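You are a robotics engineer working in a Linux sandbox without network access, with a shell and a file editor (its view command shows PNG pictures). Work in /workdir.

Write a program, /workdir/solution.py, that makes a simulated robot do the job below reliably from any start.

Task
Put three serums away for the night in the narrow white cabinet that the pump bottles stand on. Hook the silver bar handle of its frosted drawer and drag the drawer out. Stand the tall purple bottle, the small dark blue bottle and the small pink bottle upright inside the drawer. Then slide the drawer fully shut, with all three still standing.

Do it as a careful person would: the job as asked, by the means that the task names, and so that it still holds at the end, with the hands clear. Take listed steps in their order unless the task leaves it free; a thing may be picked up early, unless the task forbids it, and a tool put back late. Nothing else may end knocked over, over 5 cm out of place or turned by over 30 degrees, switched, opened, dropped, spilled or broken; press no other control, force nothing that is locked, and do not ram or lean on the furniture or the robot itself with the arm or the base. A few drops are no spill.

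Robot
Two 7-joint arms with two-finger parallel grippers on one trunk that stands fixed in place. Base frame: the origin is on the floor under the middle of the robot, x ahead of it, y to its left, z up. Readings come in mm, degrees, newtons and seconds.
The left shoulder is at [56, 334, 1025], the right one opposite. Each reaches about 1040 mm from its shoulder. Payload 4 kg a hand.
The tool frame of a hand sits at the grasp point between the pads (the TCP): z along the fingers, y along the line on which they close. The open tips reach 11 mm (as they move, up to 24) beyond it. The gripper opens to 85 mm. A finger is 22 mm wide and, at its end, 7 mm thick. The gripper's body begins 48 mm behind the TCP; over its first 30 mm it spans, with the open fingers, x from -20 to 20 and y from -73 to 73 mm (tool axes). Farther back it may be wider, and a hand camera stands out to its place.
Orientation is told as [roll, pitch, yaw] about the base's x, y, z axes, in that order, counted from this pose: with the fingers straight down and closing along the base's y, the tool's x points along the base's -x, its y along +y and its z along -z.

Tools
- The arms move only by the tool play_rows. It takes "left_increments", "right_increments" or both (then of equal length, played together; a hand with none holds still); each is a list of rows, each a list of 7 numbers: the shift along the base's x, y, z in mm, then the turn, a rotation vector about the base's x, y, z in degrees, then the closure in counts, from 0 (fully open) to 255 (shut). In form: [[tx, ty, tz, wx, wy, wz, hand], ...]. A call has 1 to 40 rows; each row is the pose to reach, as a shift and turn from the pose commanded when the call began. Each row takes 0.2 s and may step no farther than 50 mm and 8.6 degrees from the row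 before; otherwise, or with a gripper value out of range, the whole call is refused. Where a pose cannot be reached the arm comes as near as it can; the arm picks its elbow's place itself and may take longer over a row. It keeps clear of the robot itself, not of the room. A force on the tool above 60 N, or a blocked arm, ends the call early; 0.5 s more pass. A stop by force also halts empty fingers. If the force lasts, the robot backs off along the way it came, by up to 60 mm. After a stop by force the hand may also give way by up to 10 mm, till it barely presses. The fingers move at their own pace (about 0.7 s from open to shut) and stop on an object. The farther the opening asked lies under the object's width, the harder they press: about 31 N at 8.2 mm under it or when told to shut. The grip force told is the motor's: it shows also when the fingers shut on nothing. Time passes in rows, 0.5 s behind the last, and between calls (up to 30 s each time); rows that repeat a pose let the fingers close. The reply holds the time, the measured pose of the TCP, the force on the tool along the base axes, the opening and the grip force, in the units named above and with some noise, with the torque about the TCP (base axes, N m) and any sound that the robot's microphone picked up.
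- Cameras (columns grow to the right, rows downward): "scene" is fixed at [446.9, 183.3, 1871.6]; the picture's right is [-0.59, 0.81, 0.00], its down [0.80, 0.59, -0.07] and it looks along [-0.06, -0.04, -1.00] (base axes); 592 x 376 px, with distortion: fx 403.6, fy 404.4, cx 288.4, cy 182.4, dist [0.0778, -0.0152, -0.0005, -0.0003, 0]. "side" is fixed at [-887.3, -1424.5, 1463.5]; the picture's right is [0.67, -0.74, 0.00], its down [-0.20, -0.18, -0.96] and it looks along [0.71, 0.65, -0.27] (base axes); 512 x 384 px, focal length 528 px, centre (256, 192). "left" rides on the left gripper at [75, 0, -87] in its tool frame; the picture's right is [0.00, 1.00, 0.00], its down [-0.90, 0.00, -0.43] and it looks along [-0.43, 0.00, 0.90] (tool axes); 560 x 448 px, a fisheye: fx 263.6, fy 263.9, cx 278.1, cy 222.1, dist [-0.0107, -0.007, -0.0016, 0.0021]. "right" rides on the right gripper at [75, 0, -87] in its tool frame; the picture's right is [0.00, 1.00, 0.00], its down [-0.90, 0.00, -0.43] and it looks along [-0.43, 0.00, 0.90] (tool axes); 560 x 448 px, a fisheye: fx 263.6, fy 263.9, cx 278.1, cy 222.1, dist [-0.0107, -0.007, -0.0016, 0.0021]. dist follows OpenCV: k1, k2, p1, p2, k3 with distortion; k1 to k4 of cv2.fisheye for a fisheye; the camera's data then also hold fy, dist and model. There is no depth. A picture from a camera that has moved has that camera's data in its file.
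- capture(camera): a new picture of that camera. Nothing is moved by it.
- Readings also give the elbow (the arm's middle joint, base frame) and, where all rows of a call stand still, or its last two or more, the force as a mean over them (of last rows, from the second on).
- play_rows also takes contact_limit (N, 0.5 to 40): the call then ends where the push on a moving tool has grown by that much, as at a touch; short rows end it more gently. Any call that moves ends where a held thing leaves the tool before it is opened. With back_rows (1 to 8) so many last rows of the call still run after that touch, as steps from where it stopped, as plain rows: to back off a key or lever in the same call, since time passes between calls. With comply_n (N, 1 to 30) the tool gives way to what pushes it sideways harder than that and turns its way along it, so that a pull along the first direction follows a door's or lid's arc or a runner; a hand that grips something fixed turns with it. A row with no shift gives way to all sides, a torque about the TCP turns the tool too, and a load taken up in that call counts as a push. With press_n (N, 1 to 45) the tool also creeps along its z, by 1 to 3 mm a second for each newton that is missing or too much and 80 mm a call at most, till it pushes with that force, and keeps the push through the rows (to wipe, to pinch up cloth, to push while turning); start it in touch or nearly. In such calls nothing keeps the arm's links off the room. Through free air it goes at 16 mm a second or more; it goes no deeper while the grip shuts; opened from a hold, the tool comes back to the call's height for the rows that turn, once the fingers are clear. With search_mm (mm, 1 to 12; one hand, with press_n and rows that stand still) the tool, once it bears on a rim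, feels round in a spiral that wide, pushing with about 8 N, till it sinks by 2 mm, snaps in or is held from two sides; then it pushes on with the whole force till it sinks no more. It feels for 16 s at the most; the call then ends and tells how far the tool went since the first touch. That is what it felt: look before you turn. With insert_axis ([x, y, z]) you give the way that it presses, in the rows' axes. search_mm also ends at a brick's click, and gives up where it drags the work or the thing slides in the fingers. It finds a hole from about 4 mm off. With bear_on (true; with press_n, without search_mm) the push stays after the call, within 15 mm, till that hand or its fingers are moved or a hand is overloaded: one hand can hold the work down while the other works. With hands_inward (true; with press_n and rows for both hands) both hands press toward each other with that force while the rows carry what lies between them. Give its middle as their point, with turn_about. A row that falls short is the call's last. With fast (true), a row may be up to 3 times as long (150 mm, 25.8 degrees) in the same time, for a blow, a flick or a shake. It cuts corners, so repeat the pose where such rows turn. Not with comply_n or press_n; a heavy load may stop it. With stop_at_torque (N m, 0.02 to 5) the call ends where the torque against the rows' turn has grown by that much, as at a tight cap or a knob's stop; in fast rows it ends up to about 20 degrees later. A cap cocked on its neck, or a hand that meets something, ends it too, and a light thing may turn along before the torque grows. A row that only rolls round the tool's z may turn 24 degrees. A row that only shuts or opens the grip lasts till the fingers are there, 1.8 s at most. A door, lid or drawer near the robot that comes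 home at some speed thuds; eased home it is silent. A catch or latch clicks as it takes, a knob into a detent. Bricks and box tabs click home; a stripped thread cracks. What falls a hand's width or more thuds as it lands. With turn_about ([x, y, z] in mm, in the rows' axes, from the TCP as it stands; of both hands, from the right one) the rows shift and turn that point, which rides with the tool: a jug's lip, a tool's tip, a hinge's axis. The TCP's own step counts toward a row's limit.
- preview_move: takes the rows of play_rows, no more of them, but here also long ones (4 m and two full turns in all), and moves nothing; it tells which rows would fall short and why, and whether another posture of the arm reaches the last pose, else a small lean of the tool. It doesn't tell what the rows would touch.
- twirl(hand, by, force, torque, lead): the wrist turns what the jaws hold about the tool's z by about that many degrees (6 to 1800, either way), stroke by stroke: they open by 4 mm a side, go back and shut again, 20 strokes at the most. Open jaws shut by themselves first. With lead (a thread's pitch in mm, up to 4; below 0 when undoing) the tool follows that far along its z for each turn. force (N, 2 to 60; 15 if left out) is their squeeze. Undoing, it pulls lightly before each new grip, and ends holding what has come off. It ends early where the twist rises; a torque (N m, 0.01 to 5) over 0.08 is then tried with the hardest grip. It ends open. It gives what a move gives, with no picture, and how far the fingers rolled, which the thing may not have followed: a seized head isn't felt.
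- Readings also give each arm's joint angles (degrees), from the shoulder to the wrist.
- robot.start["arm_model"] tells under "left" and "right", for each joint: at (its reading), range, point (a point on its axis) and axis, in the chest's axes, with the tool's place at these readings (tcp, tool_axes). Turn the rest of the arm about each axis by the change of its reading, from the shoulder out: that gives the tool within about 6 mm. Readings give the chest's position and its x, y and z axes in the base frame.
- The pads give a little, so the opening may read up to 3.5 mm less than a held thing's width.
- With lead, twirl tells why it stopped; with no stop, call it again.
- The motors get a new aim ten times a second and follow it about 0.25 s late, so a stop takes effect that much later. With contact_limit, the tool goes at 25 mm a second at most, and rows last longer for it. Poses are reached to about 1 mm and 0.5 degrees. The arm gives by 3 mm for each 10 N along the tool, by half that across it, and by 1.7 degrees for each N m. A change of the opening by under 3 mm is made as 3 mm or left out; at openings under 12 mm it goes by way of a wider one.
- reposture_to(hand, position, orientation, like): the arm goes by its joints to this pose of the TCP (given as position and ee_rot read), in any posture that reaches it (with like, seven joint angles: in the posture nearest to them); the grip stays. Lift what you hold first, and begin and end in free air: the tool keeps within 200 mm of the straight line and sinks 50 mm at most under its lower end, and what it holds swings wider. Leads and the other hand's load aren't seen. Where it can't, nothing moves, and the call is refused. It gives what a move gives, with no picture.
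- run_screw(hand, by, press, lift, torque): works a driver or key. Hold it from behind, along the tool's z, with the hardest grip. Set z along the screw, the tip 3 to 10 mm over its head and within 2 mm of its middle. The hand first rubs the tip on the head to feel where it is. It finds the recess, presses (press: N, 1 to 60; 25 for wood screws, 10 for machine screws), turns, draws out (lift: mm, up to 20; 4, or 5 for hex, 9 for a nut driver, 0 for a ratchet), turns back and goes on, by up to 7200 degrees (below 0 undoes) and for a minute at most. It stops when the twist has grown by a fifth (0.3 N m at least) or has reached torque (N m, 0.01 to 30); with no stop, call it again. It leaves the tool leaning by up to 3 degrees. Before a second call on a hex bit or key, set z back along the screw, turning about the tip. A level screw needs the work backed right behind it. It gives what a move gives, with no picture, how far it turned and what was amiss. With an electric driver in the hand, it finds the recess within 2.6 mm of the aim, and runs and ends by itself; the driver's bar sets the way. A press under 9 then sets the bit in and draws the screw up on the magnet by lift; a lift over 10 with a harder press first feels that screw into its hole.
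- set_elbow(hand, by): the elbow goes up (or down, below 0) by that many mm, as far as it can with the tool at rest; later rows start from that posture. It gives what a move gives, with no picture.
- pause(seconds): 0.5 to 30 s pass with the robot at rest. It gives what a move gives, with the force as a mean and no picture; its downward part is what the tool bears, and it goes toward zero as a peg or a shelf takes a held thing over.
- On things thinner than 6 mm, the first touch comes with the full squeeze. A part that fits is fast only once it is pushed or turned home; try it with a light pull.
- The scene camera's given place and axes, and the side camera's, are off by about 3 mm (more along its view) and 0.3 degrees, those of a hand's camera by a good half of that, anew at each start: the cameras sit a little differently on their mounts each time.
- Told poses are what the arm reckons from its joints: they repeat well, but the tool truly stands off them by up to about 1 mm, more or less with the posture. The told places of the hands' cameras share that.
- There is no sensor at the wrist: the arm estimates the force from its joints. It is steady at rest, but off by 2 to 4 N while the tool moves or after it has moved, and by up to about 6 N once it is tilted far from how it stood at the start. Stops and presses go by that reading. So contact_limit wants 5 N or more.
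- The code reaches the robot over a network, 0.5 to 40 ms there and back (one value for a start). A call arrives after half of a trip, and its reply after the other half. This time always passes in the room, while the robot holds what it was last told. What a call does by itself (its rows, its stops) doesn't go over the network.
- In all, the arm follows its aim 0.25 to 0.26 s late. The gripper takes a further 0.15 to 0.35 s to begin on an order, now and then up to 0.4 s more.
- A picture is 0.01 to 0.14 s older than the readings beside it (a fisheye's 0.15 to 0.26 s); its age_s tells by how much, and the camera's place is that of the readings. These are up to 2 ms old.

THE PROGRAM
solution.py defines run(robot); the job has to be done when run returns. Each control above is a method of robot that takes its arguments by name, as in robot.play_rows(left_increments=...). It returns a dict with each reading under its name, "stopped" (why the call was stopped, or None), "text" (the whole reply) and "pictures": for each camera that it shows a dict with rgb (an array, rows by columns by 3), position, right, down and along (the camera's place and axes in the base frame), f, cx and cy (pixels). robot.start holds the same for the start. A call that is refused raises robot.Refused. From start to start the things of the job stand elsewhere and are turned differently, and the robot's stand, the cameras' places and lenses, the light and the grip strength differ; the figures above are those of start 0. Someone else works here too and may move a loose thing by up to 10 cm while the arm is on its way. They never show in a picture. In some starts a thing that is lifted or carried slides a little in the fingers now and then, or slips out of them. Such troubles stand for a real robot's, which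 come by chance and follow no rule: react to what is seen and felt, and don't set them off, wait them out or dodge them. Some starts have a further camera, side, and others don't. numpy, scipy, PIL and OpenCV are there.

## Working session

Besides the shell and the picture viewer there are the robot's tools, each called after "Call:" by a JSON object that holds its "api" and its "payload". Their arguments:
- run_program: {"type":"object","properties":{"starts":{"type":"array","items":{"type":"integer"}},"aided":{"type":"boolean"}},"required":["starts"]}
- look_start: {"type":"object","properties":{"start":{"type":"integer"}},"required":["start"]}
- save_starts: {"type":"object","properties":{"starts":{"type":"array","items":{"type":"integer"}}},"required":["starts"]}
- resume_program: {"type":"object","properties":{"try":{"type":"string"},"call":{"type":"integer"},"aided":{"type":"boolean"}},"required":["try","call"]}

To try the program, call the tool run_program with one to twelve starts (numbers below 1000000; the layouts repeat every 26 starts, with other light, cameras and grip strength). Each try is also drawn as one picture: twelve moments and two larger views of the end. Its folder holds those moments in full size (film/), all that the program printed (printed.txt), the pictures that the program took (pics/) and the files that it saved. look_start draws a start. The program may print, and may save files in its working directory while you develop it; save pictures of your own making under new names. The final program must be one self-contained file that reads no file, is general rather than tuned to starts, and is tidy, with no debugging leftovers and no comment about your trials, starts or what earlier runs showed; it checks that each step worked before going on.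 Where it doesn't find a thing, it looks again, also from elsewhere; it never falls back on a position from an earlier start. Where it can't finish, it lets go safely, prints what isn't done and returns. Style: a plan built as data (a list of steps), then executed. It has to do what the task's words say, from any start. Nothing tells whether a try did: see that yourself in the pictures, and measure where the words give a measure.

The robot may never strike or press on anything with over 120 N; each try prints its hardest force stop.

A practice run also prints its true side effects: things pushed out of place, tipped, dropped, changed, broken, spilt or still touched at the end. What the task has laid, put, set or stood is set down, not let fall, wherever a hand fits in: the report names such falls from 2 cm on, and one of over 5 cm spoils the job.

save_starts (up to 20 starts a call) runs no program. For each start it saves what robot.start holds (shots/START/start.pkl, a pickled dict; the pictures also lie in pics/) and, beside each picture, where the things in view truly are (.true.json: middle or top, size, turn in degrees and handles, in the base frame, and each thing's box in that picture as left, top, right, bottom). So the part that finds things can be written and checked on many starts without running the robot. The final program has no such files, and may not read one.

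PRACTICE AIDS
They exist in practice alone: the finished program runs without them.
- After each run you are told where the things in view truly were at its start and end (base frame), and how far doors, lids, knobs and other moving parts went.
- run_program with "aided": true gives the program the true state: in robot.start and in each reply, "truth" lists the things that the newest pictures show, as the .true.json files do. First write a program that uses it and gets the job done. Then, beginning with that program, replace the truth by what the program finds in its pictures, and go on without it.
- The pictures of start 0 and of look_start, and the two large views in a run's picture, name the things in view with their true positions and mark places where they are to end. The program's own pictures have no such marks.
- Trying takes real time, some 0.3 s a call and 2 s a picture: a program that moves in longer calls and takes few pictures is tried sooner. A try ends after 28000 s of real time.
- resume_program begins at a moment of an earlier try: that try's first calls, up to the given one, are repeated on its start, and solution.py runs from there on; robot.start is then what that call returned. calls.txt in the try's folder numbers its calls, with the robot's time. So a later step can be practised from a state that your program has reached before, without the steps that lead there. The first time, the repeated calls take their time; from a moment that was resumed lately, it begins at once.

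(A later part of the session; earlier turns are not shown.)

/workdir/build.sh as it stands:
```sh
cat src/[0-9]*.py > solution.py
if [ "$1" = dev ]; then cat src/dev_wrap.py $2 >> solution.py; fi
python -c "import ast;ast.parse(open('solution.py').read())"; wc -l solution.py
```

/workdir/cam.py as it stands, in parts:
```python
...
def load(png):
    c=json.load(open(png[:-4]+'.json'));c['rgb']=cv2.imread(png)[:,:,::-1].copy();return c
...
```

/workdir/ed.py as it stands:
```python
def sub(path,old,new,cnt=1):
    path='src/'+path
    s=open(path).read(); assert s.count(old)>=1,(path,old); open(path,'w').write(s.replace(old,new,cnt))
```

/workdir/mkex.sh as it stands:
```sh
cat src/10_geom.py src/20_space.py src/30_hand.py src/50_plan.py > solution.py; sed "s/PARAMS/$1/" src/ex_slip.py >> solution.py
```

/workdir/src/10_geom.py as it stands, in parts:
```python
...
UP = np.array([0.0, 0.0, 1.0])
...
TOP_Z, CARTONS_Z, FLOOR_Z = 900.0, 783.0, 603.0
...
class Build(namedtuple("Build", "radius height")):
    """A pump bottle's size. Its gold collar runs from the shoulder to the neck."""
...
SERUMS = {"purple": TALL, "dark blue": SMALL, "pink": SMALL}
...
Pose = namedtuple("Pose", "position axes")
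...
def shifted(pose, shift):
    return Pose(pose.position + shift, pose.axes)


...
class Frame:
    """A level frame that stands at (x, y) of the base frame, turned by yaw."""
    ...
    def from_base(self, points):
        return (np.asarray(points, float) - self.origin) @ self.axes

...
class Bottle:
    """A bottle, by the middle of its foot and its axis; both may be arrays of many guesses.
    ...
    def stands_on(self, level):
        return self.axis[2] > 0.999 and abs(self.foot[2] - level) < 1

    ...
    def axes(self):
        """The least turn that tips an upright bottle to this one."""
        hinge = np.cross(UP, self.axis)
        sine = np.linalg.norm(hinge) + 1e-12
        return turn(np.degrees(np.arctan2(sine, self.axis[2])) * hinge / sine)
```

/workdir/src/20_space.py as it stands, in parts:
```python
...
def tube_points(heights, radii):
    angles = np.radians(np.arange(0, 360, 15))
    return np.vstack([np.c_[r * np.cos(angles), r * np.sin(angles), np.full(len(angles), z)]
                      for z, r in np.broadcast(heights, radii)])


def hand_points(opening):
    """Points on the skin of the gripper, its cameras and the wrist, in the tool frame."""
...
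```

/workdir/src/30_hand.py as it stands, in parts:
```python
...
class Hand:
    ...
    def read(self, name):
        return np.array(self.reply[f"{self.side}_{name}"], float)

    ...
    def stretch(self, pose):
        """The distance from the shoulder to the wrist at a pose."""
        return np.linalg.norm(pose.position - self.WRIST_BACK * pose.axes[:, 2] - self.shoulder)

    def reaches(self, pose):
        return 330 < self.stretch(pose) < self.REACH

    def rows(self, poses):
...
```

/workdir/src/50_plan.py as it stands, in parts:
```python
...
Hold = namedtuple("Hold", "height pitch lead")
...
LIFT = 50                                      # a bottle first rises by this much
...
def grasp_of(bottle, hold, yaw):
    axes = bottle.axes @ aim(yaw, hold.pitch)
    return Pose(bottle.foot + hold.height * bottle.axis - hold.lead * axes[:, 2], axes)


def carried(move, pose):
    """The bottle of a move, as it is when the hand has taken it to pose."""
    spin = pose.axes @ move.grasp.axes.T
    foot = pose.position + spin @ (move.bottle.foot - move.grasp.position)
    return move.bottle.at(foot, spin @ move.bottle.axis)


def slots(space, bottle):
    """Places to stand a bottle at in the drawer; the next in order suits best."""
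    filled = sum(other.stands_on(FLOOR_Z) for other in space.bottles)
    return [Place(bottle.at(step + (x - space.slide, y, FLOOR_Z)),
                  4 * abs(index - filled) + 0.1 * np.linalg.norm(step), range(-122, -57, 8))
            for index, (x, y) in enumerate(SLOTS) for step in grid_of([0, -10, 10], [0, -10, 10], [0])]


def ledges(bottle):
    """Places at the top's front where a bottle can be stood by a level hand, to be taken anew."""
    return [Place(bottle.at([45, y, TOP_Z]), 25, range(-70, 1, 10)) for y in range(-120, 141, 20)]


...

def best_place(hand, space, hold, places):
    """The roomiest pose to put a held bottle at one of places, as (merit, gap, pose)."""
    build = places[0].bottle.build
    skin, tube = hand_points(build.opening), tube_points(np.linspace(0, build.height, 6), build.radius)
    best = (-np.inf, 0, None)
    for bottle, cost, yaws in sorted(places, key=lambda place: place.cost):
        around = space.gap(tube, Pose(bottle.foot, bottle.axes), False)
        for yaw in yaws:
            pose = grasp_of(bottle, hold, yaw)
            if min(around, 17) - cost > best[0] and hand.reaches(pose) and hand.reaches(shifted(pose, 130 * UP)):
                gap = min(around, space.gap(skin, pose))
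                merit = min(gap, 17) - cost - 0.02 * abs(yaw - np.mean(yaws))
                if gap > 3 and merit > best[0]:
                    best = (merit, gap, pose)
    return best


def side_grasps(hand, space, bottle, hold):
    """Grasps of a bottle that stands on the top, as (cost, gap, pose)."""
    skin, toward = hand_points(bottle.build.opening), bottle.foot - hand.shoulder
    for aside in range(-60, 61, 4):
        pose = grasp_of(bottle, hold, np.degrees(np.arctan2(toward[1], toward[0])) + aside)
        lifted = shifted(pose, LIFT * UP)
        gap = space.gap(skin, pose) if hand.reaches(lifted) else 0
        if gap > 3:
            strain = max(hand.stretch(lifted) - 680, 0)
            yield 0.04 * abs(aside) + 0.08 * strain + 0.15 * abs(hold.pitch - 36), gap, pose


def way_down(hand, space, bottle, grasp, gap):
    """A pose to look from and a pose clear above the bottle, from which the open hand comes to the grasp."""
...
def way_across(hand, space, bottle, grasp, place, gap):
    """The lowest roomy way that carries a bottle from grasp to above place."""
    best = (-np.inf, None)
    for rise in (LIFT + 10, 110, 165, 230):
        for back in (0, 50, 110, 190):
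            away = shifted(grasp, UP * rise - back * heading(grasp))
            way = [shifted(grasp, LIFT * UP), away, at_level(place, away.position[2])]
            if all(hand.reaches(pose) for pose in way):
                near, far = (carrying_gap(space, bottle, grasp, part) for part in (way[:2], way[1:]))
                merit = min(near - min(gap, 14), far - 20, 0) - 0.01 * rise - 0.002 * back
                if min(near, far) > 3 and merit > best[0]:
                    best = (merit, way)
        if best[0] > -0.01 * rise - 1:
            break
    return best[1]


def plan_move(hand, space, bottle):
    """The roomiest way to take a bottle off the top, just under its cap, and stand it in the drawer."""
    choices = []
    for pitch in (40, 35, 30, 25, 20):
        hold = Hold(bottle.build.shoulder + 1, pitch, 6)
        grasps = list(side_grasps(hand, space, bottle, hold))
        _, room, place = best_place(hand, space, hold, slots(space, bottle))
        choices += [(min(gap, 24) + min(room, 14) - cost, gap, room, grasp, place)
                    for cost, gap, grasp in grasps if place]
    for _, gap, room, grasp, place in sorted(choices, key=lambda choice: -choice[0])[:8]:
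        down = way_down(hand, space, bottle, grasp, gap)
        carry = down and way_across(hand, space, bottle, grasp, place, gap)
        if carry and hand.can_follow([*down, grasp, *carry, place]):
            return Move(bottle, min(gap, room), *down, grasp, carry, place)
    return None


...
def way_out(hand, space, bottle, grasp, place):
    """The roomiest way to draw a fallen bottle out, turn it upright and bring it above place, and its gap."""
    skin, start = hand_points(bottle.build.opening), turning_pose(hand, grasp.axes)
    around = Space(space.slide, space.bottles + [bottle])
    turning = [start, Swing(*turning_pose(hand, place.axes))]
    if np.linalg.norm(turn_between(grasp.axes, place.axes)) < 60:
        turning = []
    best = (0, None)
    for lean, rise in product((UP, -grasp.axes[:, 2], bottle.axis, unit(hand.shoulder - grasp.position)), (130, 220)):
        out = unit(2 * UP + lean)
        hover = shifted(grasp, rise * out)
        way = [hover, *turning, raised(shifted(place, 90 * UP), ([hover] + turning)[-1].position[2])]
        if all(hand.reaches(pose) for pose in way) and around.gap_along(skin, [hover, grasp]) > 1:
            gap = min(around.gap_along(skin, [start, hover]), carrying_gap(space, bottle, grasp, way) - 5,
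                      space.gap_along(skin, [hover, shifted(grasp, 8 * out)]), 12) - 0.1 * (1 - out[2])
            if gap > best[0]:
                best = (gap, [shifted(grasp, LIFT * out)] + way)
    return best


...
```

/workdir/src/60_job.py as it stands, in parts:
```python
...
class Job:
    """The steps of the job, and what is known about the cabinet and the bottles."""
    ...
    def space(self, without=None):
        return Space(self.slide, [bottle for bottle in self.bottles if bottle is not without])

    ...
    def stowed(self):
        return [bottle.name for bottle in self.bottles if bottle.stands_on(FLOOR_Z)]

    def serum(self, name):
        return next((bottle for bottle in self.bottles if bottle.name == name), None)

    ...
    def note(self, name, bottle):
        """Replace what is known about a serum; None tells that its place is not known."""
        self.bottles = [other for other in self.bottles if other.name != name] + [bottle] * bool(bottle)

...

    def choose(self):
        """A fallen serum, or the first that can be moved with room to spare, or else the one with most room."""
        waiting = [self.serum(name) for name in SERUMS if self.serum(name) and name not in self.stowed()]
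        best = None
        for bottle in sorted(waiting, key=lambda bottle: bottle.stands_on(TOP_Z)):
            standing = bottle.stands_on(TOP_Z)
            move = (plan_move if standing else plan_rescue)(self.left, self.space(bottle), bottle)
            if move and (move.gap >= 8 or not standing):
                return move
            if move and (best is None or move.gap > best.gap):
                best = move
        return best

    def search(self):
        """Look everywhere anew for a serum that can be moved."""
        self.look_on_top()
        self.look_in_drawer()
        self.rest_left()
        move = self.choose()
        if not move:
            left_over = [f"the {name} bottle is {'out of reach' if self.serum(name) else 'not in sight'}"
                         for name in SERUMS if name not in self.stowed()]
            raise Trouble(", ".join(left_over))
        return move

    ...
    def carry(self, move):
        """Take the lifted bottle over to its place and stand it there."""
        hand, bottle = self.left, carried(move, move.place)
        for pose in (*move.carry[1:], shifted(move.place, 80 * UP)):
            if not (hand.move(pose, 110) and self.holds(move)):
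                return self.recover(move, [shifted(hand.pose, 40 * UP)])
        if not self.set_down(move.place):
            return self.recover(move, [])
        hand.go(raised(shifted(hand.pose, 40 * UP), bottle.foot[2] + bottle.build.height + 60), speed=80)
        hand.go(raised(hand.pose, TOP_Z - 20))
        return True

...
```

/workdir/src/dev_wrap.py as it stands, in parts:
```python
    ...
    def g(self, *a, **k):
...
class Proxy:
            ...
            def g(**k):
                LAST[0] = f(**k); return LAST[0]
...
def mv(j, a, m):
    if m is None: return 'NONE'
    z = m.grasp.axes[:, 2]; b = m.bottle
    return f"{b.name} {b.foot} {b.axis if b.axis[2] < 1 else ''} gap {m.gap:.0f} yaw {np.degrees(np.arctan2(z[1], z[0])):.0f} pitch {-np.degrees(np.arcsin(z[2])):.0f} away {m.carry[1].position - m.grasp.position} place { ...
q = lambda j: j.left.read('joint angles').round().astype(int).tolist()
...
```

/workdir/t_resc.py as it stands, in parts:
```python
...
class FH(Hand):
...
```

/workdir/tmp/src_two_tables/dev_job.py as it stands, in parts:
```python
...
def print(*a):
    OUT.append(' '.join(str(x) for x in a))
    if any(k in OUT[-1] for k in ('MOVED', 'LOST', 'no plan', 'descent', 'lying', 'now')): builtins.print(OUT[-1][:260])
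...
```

```bash
cd /workdir && python - <<'E'
from ed import sub
s=open('src/50_plan.py').read()
a=s.index('def plan_move'); b=s.index('    for _, gap, room, grasp, place in sorted(choices')
s=s[:a]+'''def roominess(gap, ample):
    """The merit of a gap: more than ample does not count, and a tight one counts against it."""
    return min(gap, ample) - 2 * max(10 - gap, 0)


def plan_move(hand, space, bottle):
    """The roomiest way to take a bottle off the top, best by its middle, and stand it in the drawer."""
    choices = []
    for (lower, firmness), pitch in product(((18, 7), (0, 0)), (40, 35, 30, 25, 20)):
        hold = Hold(bottle.build.shoulder - lower, pitch, 6)
        grasps = list(side_grasps(hand, space, bottle, hold))
        _, room, place = best_place(hand, space, hold, slots(space, bottle))
        choices += [(roominess(gap, 22) + roominess(room, 14) + firmness - cost, gap, room, grasp, place)
                    for cost, gap, grasp in grasps if place]
'''+s[b:]
s=s.replace("key=lambda choice: -choice[0])[:8]:","key=lambda choice: -choice[0])[:15]:")
open('src/50_plan.py','w').write(s)
s=open('src/60_job.py').read()
a=s.index('    def choose(self):'); b=s.index('    def search(self):')
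s=s[:a]+'''    def choose(self):
        """A fallen serum, or the first that can be carried low with room to spare, or else the easiest."""
        waiting = [self.serum(name) for name in SERUMS if self.serum(name) and name not in self.stowed()]
        best = (-np.inf, None)
        for bottle in sorted(waiting, key=lambda bottle: bottle.stands_on(TOP_Z)):
            standing = bottle.stands_on(TOP_Z)
            move = (plan_move if standing else plan_rescue)(self.left, self.space(bottle), bottle)
            if move:
                rise = move.carry[-1].position[2] - move.grasp.position[2]
                ease = min(move.gap, 9) - 0.02 * (rise - LIFT)
                if ease > 8 or not standing:
                    return move
                best = max(best, (ease, move), key=lambda choice: choice[0])
        return best[1]

'''+s[b:]
open('src/60_job.py','w').write(s)
sub('60_job.py',"shifted(move.place, 80 * UP)","shifted(move.place, 100 * UP)")
sub('dev_wrap.py','gap {m.gap:.0f} yaw','gap {m.gap:.0f} h {(m.grasp.position - b.foot) @ b.axis:.0f} yaw')
E
cat > t_plan2.py <<'E'
from t_resc import *
from multiprocessing import Pool
exec(open('src/60_job.py').read())
FH.can_follow=lambda s,p: max(s.stretch(x) for x in p)<=722
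def one(d):
    log=pickle.load(open(d+'/log.pkl','rb')); f=Frame(*log[7]['frame']); B=[]
    for r in log[:7]:
        for t in r['truth']:
            if 'bottle' in t['name'] and 'cap' not in t['name']:
                foot=f.from_base(np.r_[t['centre'][:2],900]); n=KIND.get(round(t['size'][2]))
                if all(np.linalg.norm(o.foot-foot)>10 for o in B): B.append(Bottle(n,SERUMS[n] if n else Build(t['size'][0]/2,t['size'][2]+9),foot))
    j=Job.__new__(Job); j.left=FH(f); j.bottles=B; j.slide=321; out=d[5:]
    for k in range(3):
        t=time.time(); m=j.choose()
        if not m: return out+' NONE'
        c=carried(m,m.place); j.note(c.name,c)
        out+=f" | {c.name[:4]} g{m.gap:.0f} h{m.grasp.position[2]-900:.0f} p{-np.degrees(np.arcsin(m.grasp.axes[2,2])):.0f} r{m.carry[-1].position[2]-m.grasp.position[2]:.0f} @{c.foot[0]+321:.0f},{c.foot[1]:.0f} {time.time()-t:.0f}s"
    return out
if __name__=='__main__':
    for o in Pool(2).map(one,sorted(glob.glob('runs/02[34]_start*'))): print(o)
E
python t_plan2.py
```

```text
023_start1 | purp g23 h95 p35 r60 @112,-75 1s | dark g11 h53 p35 r60 @170,-45 4s | pink g10 h53 p35 r60 @104,-22 5s
023_start101 | pink g20 h53 p35 r60 @112,-75 5s | dark g14 h53 p35 r60 @170,-45 4s | purp g13 h95 p30 r60 @104,-22 1s
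023_start102 | purp g23 h95 p35 r60 @112,-75 1s | dark g12 h53 p35 r60 @170,-45 3s NONE
023_start103 | dark g20 h53 p35 r60 @112,-75 5s | pink g14 h53 p35 r60 @170,-45 6s | purp g5 h95 p35 r60 @104,-12 2s
023_start104 | purp g23 h95 p35 r60 @112,-75 1s | dark g12 h53 p35 r60 @170,-45 3s | pink g10 h53 p35 r60 @104,-22 4s
023_start105 | purp g23 h95 p35 r60 @112,-75 1s | dark g11 h53 p35 r60 @170,-45 3s | pink g10 h53 p35 r60 @104,-22 4s
023_start106 | purp g23 h95 p35 r60 @112,-75 1s | dark g12 h53 p35 r60 @170,-45 3s | pink g11 h70 p30 r60 @104,-22 4s
023_start107 | purp g23 h95 p35 r60 @112,-75 1s | dark g12 h52 p30 r60 @180,-45 3s | pink g12 h53 p40 r60 @114,-22 3s
023_start108 | purp g23 h95 p35 r60 @112,-75 1s | dark g12 h53 p35 r60 @170,-45 3s | pink g10 h53 p35 r60 @104,-22 3s
023_start109 | purp g17 h114 p40 r60 @102,-85 1s | dark g17 h53 p35 r60 @170,-55 2s | pink g13 h53 p35 r60 @104,-22 3s
023_start110 | purp g23 h95 p35 r60 @112,-75 1s | dark g12 h53 p35 r60 @170,-45 3s | pink g10 h53 p35 r60 @104,-22 3s
023_start25 | dark g20 h53 p35 r60 @112,-75 4s | pink g14 h53 p35 r60 @170,-45 4s | purp g5 h95 p35 r60 @104,-12 2s
024_start111 | purp g23 h95 p35 r60 @112,-75 1s | dark g12 h53 p35 r60 @170,-45 3s | pink g10 h53 p35 r60 @104,-22 3s
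024_start112 | purp g15 h94 p25 r60 @112,-75 1s | dark g12 h53 p35 r60 @170,-45 3s | pink g10 h53 p35 r60 @104,-22 4s
024_start113 | purp g23 h95 p35 r60 @112,-75 1s | dark g12 h53 p35 r60 @170,-45 3s | pink g10 h53 p35 r60 @104,-22 4s
024_start114 | purp g23 h95 p35 r60 @112,-75 1s | dark g12 h53 p35 r60 @170,-45 3s | pink g10 h53 p35 r60 @104,-22 4s
024_start115 | purp g23 h95 p35 r60 @112,-75 1s | dark g12 h53 p35 r60 @170,-45 3s | pink g10 h53 p35 r60 @104,-22 3s
024_start116 | purp g23 h95 p35 r60 @112,-75 1s | dark g12 h53 p35 r60 @170,-45 3s | pink g10 h53 p35 r60 @104,-22 3s
024_start117 | purp g23 h95 p30 r60 @112,-75 1s | pink g12 h53 p35 r60 @170,-45 6s | dark g10 h53 p35 r60 @104,-22 4s
024_start118 | dark g20 h53 p35 r60 @112,-75 4s | purp g17 h94 p20 r60 @180,-45 2s | pink g12 h53 p40 r60 @114,-22 3s
024_start119 | purp g23 h95 p35 r60 @112,-75 1s | dark g12 h53 p35 r60 @170,-45 3s NONE
024_start120 | purp g19 h94 p25 r60 @112,-75 1s | dark g12 h53 p35 r60 @170,-45 3s | pink g10 h53 p35 r60 @104,-22 3s
024_start121 | dark g20 h53 p35 r60 @112,-75 4s | purp g14 h95 p35 r60 @180,-45 2s | pink g12 h53 p40 r60 @114,-22 3s
024_start122 | purp g21 h95 p30 r60 @112,-75 1s | dark g12 h53 p35 r60 @170,-45 3s | pink g10 h53 p35 r60 @104,-22 4s
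```

```bash
cd /workdir && grep "^choose" runs/023_start102/out.txt runs/024_start119/out.txt | cut -c1-170; cat > tmp/d.py <<'E'
import sys; sys.path.insert(0,'.')
import t_plan2, off
from t_plan2 import *
_pm=off.plan_move
def pm(hand,space,bottle):
    m=_pm(hand,space,bottle)
    if not m:
        print([ (o.name,o.foot.round().tolist()) for o in space.bottles if np.linalg.norm(o.foot-bottle.foot)<130 or o.in_drawer], bottle.foot)
        for lower in (18,0):
            for pitch in (40,35,30,25,20,15):
                hold=Hold(bottle.build.shoulder-lower,pitch,6); G=list(side_grasps(hand,space,bottle,hold))
                print(lower,pitch,[round(g[1]) for g in G],best_place(hand,space,hold,slots(space,bottle))[:2],[bool(way_down(hand,space,bottle,g[2],g[1])) for g in G])
    return m
t_plan2.plan_move=pm
for d in ('runs/023_start102','runs/024_start119'): print(one(d))
E
python tmp/d.py
```

```text
runs/023_start102/out.txt:choose purple [121.6 139.3 900. ]  gap 18 yaw -57 pitch 35 away [ 0.  0. 60.] place [103.4 -80.3 717.3] p35 [0.7s]
runs/023_start102/out.txt:choose dark blue [ 72.6  35.5 900. ]  gap 17 yaw -64 pitch 35 away [ 0.  0. 60.] place [168.6 -50.3 674.5] p35 [1.0s]
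runs/023_start102/out.txt:choose pink [ 157.9 -113.8  900. ]  gap 8 yaw -47 pitch 25 away [-33.8  36.8  60. ] place [106.2 -27.  673.6] p25 [1.4s]
runs/024_start119/out.txt:choose purple [ 48.3 156.7 900. ]  gap 18 yaw -65 pitch 35 away [ 0.  0. 60.] place [103.4 -80.3 717.3] p35 [0.6s]
runs/024_start119/out.txt:choose dark blue [141.9  -5.6 900. ]  gap 17 yaw -64 pitch 35 away [ 0.  0. 60.] place [168.6 -50.3 674.5] p35 [1.1s]
runs/024_start119/out.txt:choose pink [ 139.3 -151.2  900. ]  gap 8 yaw -68 pitch 25 away [ 0.  0. 60.] place [106.2 -27.  673.6] p25 [1.4s]
[(None, [214.0, 1.0, 900.0]), (None, [212.0, -87.0, 900.0]), ('purple', [-209.0, -75.0, 603.0]), ('dark blue', [-151.0, -45.0, 603.0])] [ 156.28 -114.99  900.  ]
18 40 [] (np.float64(10.329355909043516), np.float64(10.649355909043516)) []
18 35 [] (np.float64(9.992366892615891), np.float64(10.312366892615891)) []
18 30 [3] (-inf, 0) [True]
18 25 [5, 7, 8, 9, 10] (-inf, 0) [True, True, True, True, True]
18 20 [4, 7, 7, 8, 10, 10, 9] (-inf, 0) [True, True, True, True, True, True, True]
18 15 [5, 7, 8, 9, 10, 10, 9, 8] (-inf, 0) [True, True, True, True, True, True, True, True]
0 40 [] (np.float64(12.094761836905509), np.float64(13.574761836905509)) []
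0 35 [] (np.float64(10.514377606923386), np.float64(10.834377606923386)) []
0 30 [] (np.float64(10.573727729467844), np.float64(10.893727729467845)) []
0 25 [5, 7, 8, 9] (-inf, 0) [True, True, True, True]
0 20 [4, 7, 7, 8, 10, 10, 9] (-inf, 0) [True, True, True, True, True, True, True]
0 15 [5, 7, 8, 9, 10, 10, 9, 8] (-inf, 0) [True, True, True, True, True, True, True, True]
023_start102 | purp g23 h95 p35 r60 @112,-75 2s | dark g12 h53 p35 r60 @170,-45 4s NONE
[('purple', [-209.0, -75.0, 603.0]), ('dark blue', [-151.0, -45.0, 603.0])] [ 137.47 -152.27  900.  ]
18 40 [] (np.float64(10.329355909043516), np.float64(10.649355909043516)) []
18 35 [] (np.float64(9.992366892615891), np.float64(10.312366892615891)) []
18 30 [] (-inf, 0) []
18 25 [32, 32, 32, 32, 32, 32, 32] (-inf, 0) [True, True, True, True, True, True, True]
18 20 [29, 29, 29, 29, 29, 29, 29, 29, 29, 29, 29] (-inf, 0) [True, True, True, True, True, True, True, True, True, True, True]
18 15 [20, 20, 20, 20, 20, 20, 20, 20, 20, 20, 20] (-inf, 0) [True, True, True, True, True, True, True, True, True, True, True]
0 40 [] (np.float64(12.094761836905477), np.float64(13.574761836905477)) []
0 35 [] (np.float64(10.514377606923418), np.float64(10.834377606923418)) []
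0 30 [] (np.float64(10.573727729467858), np.float64(10.893727729467859)) []
0 25 [50, 50, 50, 50, 50] (-inf, 0) [True, True, True, True, True]
0 20 [47, 47, 47, 47, 47, 47, 47, 47, 47] (-inf, 0) [True, True, True, True, True, True, True, True, True]
0 15 [38, 38, 38, 38, 38, 38, 38, 38, 38, 38, 38] (-inf, 0) [True, True, True, True, True, True, True, True, True, True, True]
024_start119 | purp g23 h95 p35 r60 @112,-75 1s | dark g12 h53 p35 r60 @170,-45 3s NONE
```

```bash
cd /workdir && python - <<'E'
from ed import sub
s=open('src/50_plan.py').read()
a=s.index('def roominess'); b=s.index('def plan_move')
room=s[a:b]; s=s[:a]+s[b:]
a=s.index('def best_place'); b=s.index('def side_grasps')
s=s[:a]+room.replace('gap, ample','gap, ample=12',1)+'''def best_place(hand, space, hold, places):
    """The roomiest pose to put a held bottle at one of places, as (merit, gap, pose)."""
    build = places[0].bottle.build
    skin, tube = hand_points(build.opening), tube_points(np.linspace(0, build.height, 6), build.radius)
    best = (-np.inf, 0, None)
    for bottle, cost, yaws in sorted(places, key=lambda place: place.cost):
        around = space.gap(tube, Pose(bottle.foot, bottle.axes), False)
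        for yaw in yaws:
            pose, total = grasp_of(bottle, hold, yaw), cost + 0.02 * abs(yaw - np.mean(yaws))
            if roominess(around) - total > best[0] and hand.reaches(pose, shifted(pose, 130 * UP)):
                gap = min(around, space.gap(skin, pose))
                if gap > 3 and roominess(gap) - total > best[0]:
                    best = (roominess(gap) - total, gap, pose)
    return best


'''+s[b:]
open('src/50_plan.py','w').write(s)
sub('50_plan.py','''        _, room, place = best_place(hand, space, hold, slots(space, bottle))
        choices += [(roominess(gap, 22) + roominess(room, 14) + firmness - cost, gap, room, grasp, place)
''','''        merit, room, place = best_place(hand, space, hold, slots(space, bottle) + ledges(bottle))
        choices += [(roominess(gap, 22) + merit + firmness - cost, gap, room, grasp, place)
''')
sub('50_plan.py','TOP_Z]), 25, range','TOP_Z]), 18, range')
sub('50_plan.py','best by its middle, and stand it in the drawer.','best by its middle, and stand it elsewhere.')
sub('50_plan.py','where a bottle can be stood by a level hand, to be taken anew.','to stand a bottle at, if its grasp does not suit the drawer.')
sub('50_plan.py','if all(hand.reaches(pose) for pose in way):','if hand.reaches(*way):')
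sub('50_plan.py','if all(hand.reaches(pose) for pose in way) and','if hand.reaches(*way) and')
sub('30_hand.py','''    def reaches(self, pose):
        return 330 < self.stretch(pose) < self.REACH
''','''    def reaches(self, *poses):
        return all(330 < self.stretch(pose) < self.REACH for pose in poses)
''')
E
python t_plan2.py
```

```text
023_start1 | purp g13 h95 p35 r60 @102,-85 1s | dark g11 h53 p35 r60 @170,-55 2s | pink g13 h53 p35 r60 @104,-22 3s
023_start101 | pink g12 h53 p40 r60 @102,-85 4s | dark g13 h53 p35 r60 @170,-55 3s | purp g15 h94 p25 r60 @104,-22 1s
023_start102 | purp g13 h95 p35 r60 @102,-85 1s | dark g13 h53 p35 r60 @170,-55 2s | pink g10 h51 p20 r60 @366,-120 2s
023_start103 | dark g11 h53 p35 r60 @102,-85 4s | pink g13 h53 p35 r60 @170,-55 4s | purp g5 h95 p35 r60 @104,-22 1s
023_start104 | purp g13 h95 p35 r60 @102,-85 1s | dark g13 h53 p35 r60 @170,-55 2s | pink g13 h53 p35 r60 @104,-22 2s
023_start105 | purp g13 h95 p35 r60 @102,-85 1s | dark g11 h53 p35 r60 @170,-55 2s | pink g13 h53 p35 r60 @104,-22 2s
023_start106 | purp g13 h95 p35 r60 @102,-85 1s | dark g13 h53 p35 r60 @170,-55 2s | pink g15 h70 p30 r60 @104,-22 2s
023_start107 | purp g13 h95 p35 r60 @102,-85 1s | dark g13 h52 p30 r60 @170,-55 2s | pink g13 h53 p35 r60 @104,-22 2s
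023_start108 | purp g13 h95 p35 r60 @102,-85 1s | dark g13 h53 p35 r60 @170,-55 2s | pink g13 h53 p35 r60 @104,-22 3s
023_start109 | purp g12 h114 p40 r60 @102,-85 1s | dark g13 h53 p35 r60 @170,-55 2s | pink g13 h53 p35 r60 @104,-22 2s
023_start110 | purp g13 h95 p35 r60 @102,-85 1s | dark g13 h53 p35 r60 @170,-55 2s | pink g13 h53 p35 r60 @104,-22 2s
023_start25 | dark g12 h53 p40 r60 @102,-85 3s | pink g13 h53 p35 r60 @170,-55 3s | purp g5 h95 p35 r60 @104,-22 1s
024_start111 | purp g13 h95 p35 r60 @102,-85 1s | dark g13 h53 p35 r60 @170,-55 2s | pink g13 h53 p35 r60 @104,-22 3s
024_start112 | purp g12 h94 p25 r60 @102,-85 1s | dark g13 h53 p35 r60 @170,-55 2s | pink g13 h53 p35 r60 @104,-22 3s
024_start113 | purp g13 h95 p35 r60 @102,-85 1s | dark g13 h53 p35 r60 @170,-55 2s | pink g13 h53 p35 r60 @104,-22 2s
024_start114 | purp g13 h95 p35 r60 @102,-85 1s | dark g13 h53 p35 r60 @170,-55 2s | pink g13 h53 p35 r60 @104,-22 3s
024_start115 | purp g13 h95 p35 r60 @102,-85 1s | dark g13 h53 p35 r60 @170,-55 2s | pink g12 h53 p35 r60 @104,-22 3s
024_start116 | purp g13 h95 p35 r60 @102,-85 1s | dark g13 h53 p35 r60 @170,-55 2s | pink g13 h53 p35 r60 @104,-22 2s
024_start117 | purp g13 h95 p30 r60 @102,-85 1s | pink g13 h53 p35 r60 @170,-55 4s | dark g13 h53 p35 r60 @104,-22 3s
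024_start118 | dark g11 h53 p35 r60 @102,-85 3s | purp g15 h94 p20 r60 @170,-55 1s | pink g12 h53 p35 r60 @104,-22 3s
024_start119 | purp g13 h95 p35 r60 @102,-85 1s | dark g13 h53 p35 r60 @170,-55 2s | pink g29 h51 p20 r60 @366,-120 2s
024_start120 | purp g12 h94 p25 r60 @102,-85 1s | dark g13 h53 p35 r60 @170,-55 2s | pink g13 h53 p35 r60 @104,-22 2s
024_start121 | dark g11 h53 p35 r60 @102,-85 3s | purp g13 h95 p35 r60 @170,-55 1s | pink g12 h53 p35 r60 @104,-22 3s
024_start122 | purp g13 h95 p30 r60 @102,-85 1s | dark g13 h53 p35 r60 @170,-55 2s | pink g13 h53 p35 r60 @104,-22 3s
```

```bash
cd /workdir && sed -i 's/TOP_Z\]), 18, range/TOP_Z]), 25, range/' src/50_plan.py && python t_plan2.py | grep -E "102|119" && sh build.sh dev
```

```text
023_start1 | purp g13 h95 p35 r60 @102,-85 1s | dark g11 h53 p35 r60 @170,-55 2s | pink g13 h53 p35 r60 @104,-22 3s
023_start101 | pink g12 h53 p40 r60 @102,-85 4s | dark g13 h53 p35 r60 @170,-55 3s | purp g15 h94 p25 r60 @104,-22 1s
023_start102 | purp g13 h95 p35 r60 @102,-85 1s | dark g13 h53 p35 r60 @170,-55 2s | pink g7 h70 p25 r60 @94,-22 2s
023_start103 | dark g11 h53 p35 r60 @102,-85 4s | pink g13 h53 p35 r60 @170,-55 4s | purp g5 h95 p35 r60 @104,-22 1s
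023_start104 | purp g13 h95 p35 r60 @102,-85 1s | dark g13 h53 p35 r60 @170,-55 2s | pink g13 h53 p35 r60 @104,-22 2s
023_start105 | purp g13 h95 p35 r60 @102,-85 1s | dark g11 h53 p35 r60 @170,-55 2s | pink g13 h53 p35 r60 @104,-22 3s
023_start106 | purp g13 h95 p35 r60 @102,-85 1s | dark g13 h53 p35 r60 @170,-55 2s | pink g15 h70 p30 r60 @104,-22 2s
023_start107 | purp g13 h95 p35 r60 @102,-85 1s | dark g13 h52 p30 r60 @170,-55 2s | pink g13 h53 p35 r60 @104,-22 3s
023_start108 | purp g13 h95 p35 r60 @102,-85 1s | dark g13 h53 p35 r60 @170,-55 2s | pink g13 h53 p35 r60 @104,-22 3s
023_start109 | purp g12 h114 p40 r60 @102,-85 1s | dark g13 h53 p35 r60 @170,-55 2s | pink g13 h53 p35 r60 @104,-22 2s
023_start110 | purp g13 h95 p35 r60 @102,-85 1s | dark g13 h53 p35 r60 @170,-55 2s | pink g13 h53 p35 r60 @104,-22 3s
023_start25 | dark g12 h53 p40 r60 @102,-85 3s | pink g13 h53 p35 r60 @170,-55 3s | purp g5 h95 p35 r60 @104,-22 1s
024_start111 | purp g13 h95 p35 r60 @102,-85 1s | dark g13 h53 p35 r60 @170,-55 2s | pink g13 h53 p35 r60 @104,-22 3s
024_start112 | purp g12 h94 p25 r60 @102,-85 1s | dark g13 h53 p35 r60 @170,-55 2s | pink g13 h53 p35 r60 @104,-22 3s
024_start113 | purp g13 h95 p35 r60 @102,-85 1s | dark g13 h53 p35 r60 @170,-55 2s | pink g13 h53 p35 r60 @104,-22 3s
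024_start114 | purp g13 h95 p35 r60 @102,-85 1s | dark g13 h53 p35 r60 @170,-55 2s | pink g13 h53 p35 r60 @104,-22 3s
024_start115 | purp g13 h95 p35 r60 @102,-85 1s | dark g13 h53 p35 r60 @170,-55 2s | pink g12 h53 p35 r60 @104,-22 3s
024_start116 | purp g13 h95 p35 r60 @102,-85 1s | dark g13 h53 p35 r60 @170,-55 2s | pink g13 h53 p35 r60 @104,-22 2s
024_start117 | purp g13 h95 p30 r60 @102,-85 1s | pink g13 h53 p35 r60 @170,-55 4s | dark g13 h53 p35 r60 @104,-22 3s
024_start118 | dark g11 h53 p35 r60 @102,-85 3s | purp g15 h94 p20 r60 @170,-55 1s | pink g12 h53 p35 r60 @104,-22 3s
024_start119 | purp g13 h95 p35 r60 @102,-85 1s | dark g13 h53 p35 r60 @170,-55 2s | pink g7 h70 p25 r60 @94,-22 2s
024_start120 | purp g12 h94 p25 r60 @102,-85 1s | dark g13 h53 p35 r60 @170,-55 2s | pink g13 h53 p35 r60 @104,-22 2s
024_start121 | dark g11 h53 p35 r60 @102,-85 3s | purp g13 h95 p35 r60 @170,-55 1s | pink g12 h53 p35 r60 @104,-22 3s
024_start122 | purp g13 h95 p30 r60 @102,-85 1s | dark g13 h53 p35 r60 @170,-55 2s | pink g13 h53 p35 r60 @104,-22 3s
1360 solution.py
```

Call:
{"api": "run_program", "payload": {"starts": [102,103,116,121,123,124], "aided": true}}

```text
start 102: the program ran to its end; ended at 280 s after 152 calls; force stops 0; side effects: none; picture: runs/025_start102/film.png
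truly, at the start (base frame, mm): serum cabinet drawer middle [935.0, 137.0, 647.0], slid to 0.0 (shut 0.0, open 330.0); serum bottle middle [781.0, 181.0, 982.0], turned -162.0 degrees; serum bottle middle [818.0, 73.0, 955.0], turned -135.0 degrees; serum bottle middle [985.0, 26.0, 958.0], turned 33.0 degrees
truly, at the end (base frame, mm): serum cabinet drawer middle [935.0, 137.0, 647.0], slid to -0.0 (shut 0.0, open 330.0); serum bottle middle [927.0, 11.0, 685.0], turned 148.0 degrees; serum bottle middle [953.0, 79.0, 658.0], turned -153.0 degrees; serum bottle middle [878.0, 49.0, 661.0], turned -42.0 degrees; serum bottle cap middle [927.0, 11.0, 754.0], turned 148.0 degrees; serum bottle cap middle [953.0, 79.0, 703.0], turned -153.0 degrees; hydra serum box middle [958.0, 202.0, 693.0], turned -47.0 degrees; calm serum box middle [1001.0, 160.0, 693.0], turned -43.0 degrees; firming serum box middle [915.0, 243.0, 693.0], turned -42.0 degrees; daily toner box middle [1042.0, 116.0, 693.0], turned -46.0 degrees; serum bottle middle [856.0, 168.0, 959.0], turned -55.0 degrees; serum bottle cap middle [853.0, 247.0, 1016.0], turned -53.0 degrees; serum bottle middle [944.0, 149.0, 966.0], turned -41.0 degrees; serum bottle middle [916.0, 196.0, 965.0], turned -57.0 degrees; serum bottle middle [853.0, 247.0, 963.0], turned -53.0 degrees; serum bottle middle [1005.0, 85.0, 986.0], turned -42.0 degrees
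truly, parts that move: serum cabinet drawer slides from 0 (shut) to 330 (open) mm: 0 at the start, 0 to 321.6 on the way, -0 at the end; backrest release lever turns from 0 (shut) to 25 (open) degrees: -0 at the start, -0 to -0 on the way, -0 at the end
The three serums stand in the drawer, and it is shut.

start 103: the program ran to its end; ended at 317 s after 193 calls; force stops 0; side effects: none; picture: runs/025_start103/film.png
truly, at the start (base frame, mm): serum cabinet drawer middle [865.0, 207.0, 647.0], slid to 0.0 (shut 0.0, open 330.0); serum bottle middle [812.0, 184.0, 982.0], turned -154.0 degrees; serum bottle middle [750.0, 142.0, 955.0], turned -135.0 degrees; serum bottle middle [861.0, 43.0, 958.0], turned -6.0 degrees
truly, at the end (base frame, mm): serum cabinet drawer middle [637.0, -20.0, 647.0], slid to 321.9 (shut 0.0, open 330.0); serum bottle middle [581.0, -100.0, 685.0], turned 104.0 degrees; serum cabinet drawer inside top [668.0, 10.0, 603.0], turned -45.0 degrees; serum bottle middle [625.0, -147.0, 658.0], turned 167.0 degrees; serum bottle middle [651.0, -78.0, 661.0], turned -22.0 degrees; serum bottle cap middle [581.0, -100.0, 754.0], turned 104.0 degrees; serum bottle cap middle [625.0, -147.0, 703.0], turned 167.0 degrees; serum bottle cap middle [785.0, 316.0, 1016.0], turned -53.0 degrees; hydra serum box middle [659.0, 45.0, 693.0], turned -47.0 degrees; calm serum box middle [703.0, 3.0, 693.0], turned -43.0 degrees; firming serum box middle [617.0, 86.0, 693.0], turned -42.0 degrees; daily toner box middle [744.0, -41.0, 693.0], turned -46.0 degrees; cleanser bottle cap middle [872.0, 389.0, 1053.0], turned -41.0 degrees; serum bottle middle [785.0, 316.0, 963.0], turned -53.0 degrees; serum bottle middle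 [788.0, 236.0, 959.0], turned -55.0 degrees; serum bottle cap middle [909.0, 433.0, 1048.0], turned -50.0 degrees
truly, parts that move: serum cabinet drawer slides from 0 (shut) to 330 (open) mm: 0 at the start, 0 to 321.9 on the way, 321.9 at the end; backrest release lever turns from 0 (shut) to 25 (open) degrees: -0 at the start, -0 to -0 on the way, -0 at the end
look_on_top  [5.7s]
Stopped: the dark blue bottle is not in sight. Not done: stand the third serum in the drawer; slide the drawer shut; take the hand off the bar.

start 116: the program ran to its end; ended at 272 s after 151 calls; force stops 0; side effects: none; picture: runs/025_start116/film.png
truly, at the start (base frame, mm): serum cabinet drawer middle [900.0, 243.0, 647.0], slid to 0.0 (shut 0.0, open 330.0); serum bottle middle [737.0, 239.0, 982.0], turned 84.0 degrees; serum bottle middle [787.0, 122.0, 955.0], turned -135.0 degrees; serum bottle middle [873.0, 148.0, 958.0], turned 133.0 degrees; serum bottle cap middle [737.0, 239.0, 1051.0], turned 84.0 degrees
truly, at the end (base frame, mm): serum cabinet drawer middle [900.0, 243.0, 647.0], slid to -0.0 (shut 0.0, open 330.0); serum bottle middle [887.0, 118.0, 685.0], turned 35.0 degrees; serum bottle middle [914.0, 188.0, 658.0], turned -151.0 degrees; serum bottle middle [845.0, 164.0, 661.0], turned 33.0 degrees; serum bottle cap middle [887.0, 118.0, 754.0], turned 35.0 degrees; serum bottle cap middle [914.0, 188.0, 703.0], turned -151.0 degrees; serum bottle middle [826.0, 217.0, 959.0], turned -55.0 degrees; hydra serum box middle [922.0, 308.0, 693.0], turned -47.0 degrees; calm serum box middle [965.0, 266.0, 693.0], turned -43.0 degrees; serum bottle cap middle [822.0, 296.0, 1016.0], turned -53.0 degrees; firming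 serum box middle [880.0, 349.0, 693.0], turned -42.0 degrees; daily toner box middle [1007.0, 222.0, 693.0], turned -46.0 degrees; serum bottle middle [914.0, 199.0, 966.0], turned -41.0 degrees; serum bottle middle [822.0, 296.0, 963.0], turned -53.0 degrees; serum bottle middle [885.0, 246.0, 965.0], turned -57.0 degrees; cleanser bottle cap middle [910.0, 370.0, 1053.0], turned -41.0 degrees
truly, parts that move: serum cabinet drawer slides from 0 (shut) to 330 (open) mm: 0 at the start, 0 to 321.7 on the way, -0 at the end; backrest release lever turns from 0 (shut) to 25 (open) degrees: -0 at the start, -0 to -0 on the way, -0 at the end
The three serums stand in the drawer, and it is shut.

start 121: the program ran to its end; ended at 281 s after 152 calls; force stops 0; side effects: none; picture: runs/025_start121/film.png
truly, at the start (base frame, mm): serum cabinet drawer middle [865.0, 207.0, 647.0], slid to 0.0 (shut 0.0, open 330.0); serum bottle middle [809.0, 130.0, 982.0], turned -23.0 degrees; serum bottle middle [741.0, 150.0, 955.0], turned -135.0 degrees; serum bottle middle [795.0, 32.0, 958.0], turned -54.0 degrees; serum bottle cap middle [741.0, 150.0, 1000.0], turned -135.0 degrees; serum bottle cap middle [777.0, 323.0, 1016.0], turned -53.0 degrees; serum bottle middle [780.0, 244.0, 959.0], turned -55.0 degrees; serum bottle cap middle [809.0, 130.0, 1051.0], turned -23.0 degrees; serum bottle middle [777.0, 323.0, 963.0], turned -53.0 degrees
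truly, at the end (base frame, mm): serum cabinet drawer middle [865.0, 207.0, 647.0], slid to -0.0 (shut 0.0, open 330.0); serum bottle middle [882.0, 150.0, 685.0], turned -45.0 degrees; serum bottle middle [855.0, 80.0, 658.0], turned 172.0 degrees; serum bottle middle [811.0, 127.0, 661.0], turned -101.0 degrees; serum bottle cap middle [855.0, 80.0, 703.0], turned 172.0 degrees; serum bottle cap middle [882.0, 150.0, 754.0], turned -45.0 degrees; serum bottle cap middle [777.0, 323.0, 1016.0], turned -53.0 degrees; hydra serum box middle [887.0, 273.0, 693.0], turned -47.0 degrees; calm serum box middle [930.0, 230.0, 693.0], turned -43.0 degrees; cleanser bottle cap middle [865.0, 397.0, 1053.0], turned -41.0 degrees; serum bottle middle [777.0, 323.0, 963.0], turned -53.0 degrees; firming serum box middle [844.0, 314.0, 693.0], turned -42.0 degrees; daily toner box middle [972.0, 187.0, 693.0], turned -46.0 degrees; serum bottle middle [780.0, 244.0, 959.0], turned -55.0 degrees; serum bottle cap middle [901.0, 441.0, 1048.0], turned -50.0 degrees; serum bottle middle [868.0, 226.0, 966.0], turned -41.0 degrees
truly, parts that move: serum cabinet drawer slides from 0 (shut) to 330 (open) mm: 0 at the start, 0 to 319.9 on the way, -0 at the end; backrest release lever turns from 0 (shut) to 25 (open) degrees: -0 at the start, -0 to -0 on the way, -0 at the end
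The three serums stand in the drawer, and it is shut.

start 123: the program ran to its end; ended at 271 s after 152 calls; force stops 0; side effects: none; picture: runs/025_start123/film.png
truly, at the start (base frame, mm): serum cabinet drawer middle [935.0, 207.0, 647.0], slid to 0.0 (shut 0.0, open 330.0); serum bottle middle [778.0, 209.0, 982.0], turned -112.0 degrees; serum bottle middle [820.0, 84.0, 955.0], turned -135.0 degrees; serum bottle middle [938.0, 55.0, 958.0], turned -25.0 degrees
truly, at the end (base frame, mm): serum cabinet drawer middle [935.0, 207.0, 647.0], slid to -0.0 (shut 0.0, open 330.0); serum bottle middle [923.0, 82.0, 685.0], turned -164.0 degrees; serum bottle middle [951.0, 151.0, 658.0], turned -155.0 degrees; serum bottle middle [880.0, 127.0, 661.0], turned -77.0 degrees; serum bottle cap middle [923.0, 82.0, 754.0], turned -164.0 degrees; serum bottle cap middle [951.0, 151.0, 703.0], turned -155.0 degrees; serum bottle middle [859.0, 179.0, 959.0], turned -55.0 degrees; hydra serum box middle [958.0, 273.0, 693.0], turned -47.0 degrees; calm serum box middle [1001.0, 230.0, 693.0], turned -43.0 degrees; firming serum box middle [915.0, 314.0, 693.0], turned -42.0 degrees; daily toner box middle [1042.0, 187.0, 693.0], turned -46.0 degrees; serum bottle middle [947.0, 161.0, 966.0], turned -41.0 degrees; serum bottle middle [855.0, 258.0, 963.0], turned -53.0 degrees; serum bottle middle [917.0, 207.0, 965.0], turned -57.0 degrees; serum bottle cap middle [855.0, 258.0, 1016.0], turned -53.0 degrees; serum bottle middle [1008.0, 97.0, 986.0], turned -42.0 degrees
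truly, parts that move: serum cabinet drawer slides from 0 (shut) to 330 (open) mm: 0 at the start, 0 to 319.6 on the way, -0 at the end; backrest release lever turns from 0 (shut) to 25 (open) degrees: -0 at the start, -0 to -0 on the way, -0 at the end
The three serums stand in the drawer, and it is shut.

start 124: the program ran to its end; ended at 289 s after 151 calls; force stops 0; side effects: none; picture: runs/025_start124/film.png
truly, at the start (base frame, mm): serum cabinet drawer middle [829.0, 172.0, 647.0], slid to 0.0 (shut 0.0, open 330.0); serum bottle middle [725.0, 167.0, 982.0], turned 127.0 degrees; serum bottle middle [787.0, 122.0, 955.0], turned -135.0 degrees; serum bottle middle [829.0, 6.0, 958.0], turned 174.0 degrees; serum bottle cap middle [725.0, 167.0, 1051.0], turned 127.0 degrees; serum bottle cap middle [787.0, 122.0, 1000.0], turned -135.0 degrees; serum bottle cap middle [822.0, 296.0, 1016.0], turned -53.0 degrees; serum bottle middle [826.0, 216.0, 959.0], turned -55.0 degrees
truly, at the end (base frame, mm): serum cabinet drawer middle [829.0, 172.0, 647.0], slid to 0.1 (shut 0.0, open 330.0); serum bottle middle [820.0, 43.0, 685.0], turned 80.0 degrees; serum bottle middle [847.0, 113.0, 658.0], turned -155.0 degrees; serum bottle middle [777.0, 90.0, 661.0], turned 128.0 degrees; serum bottle cap middle [820.0, 43.0, 754.0], turned 80.0 degrees; serum bottle cap middle [847.0, 113.0, 703.0], turned -155.0 degrees; hydra serum box middle [852.0, 237.0, 693.0], turned -48.0 degrees; calm serum box middle [895.0, 195.0, 693.0], turned -43.0 degrees; serum bottle cap middle [822.0, 296.0, 1016.0], turned -53.0 degrees; daily toner box middle [936.0, 151.0, 693.0], turned -46.0 degrees; firming serum box middle [809.0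, 278.0, 693.0], turned -42.0 degrees; serum bottle middle [822.0, 296.0, 963.0], turned -53.0 degrees; cleanser bottle cap middle [910.0, 370.0, 1053.0], turned -41.0 degrees; serum bottle middle [826.0, 216.0, 959.0], turned -55.0 degrees; hydra serum box middle [911.0, 296.0, 693.0], turned -47.0 degrees; calm serum box middle [954.0, 254.0, 693.0], turned -48.0 degrees
truly, parts that move: serum cabinet drawer slides from 0 (shut) to 330 (open) mm: 0 at the start, 0 to 321.6 on the way, 0.1 at the end; backrest release lever turns from 0 (shut) to 25 (open) degrees: -0 at the start, -0 to -0 on the way, -0 at the end
The three serums stand in the drawer, and it is shut.
```

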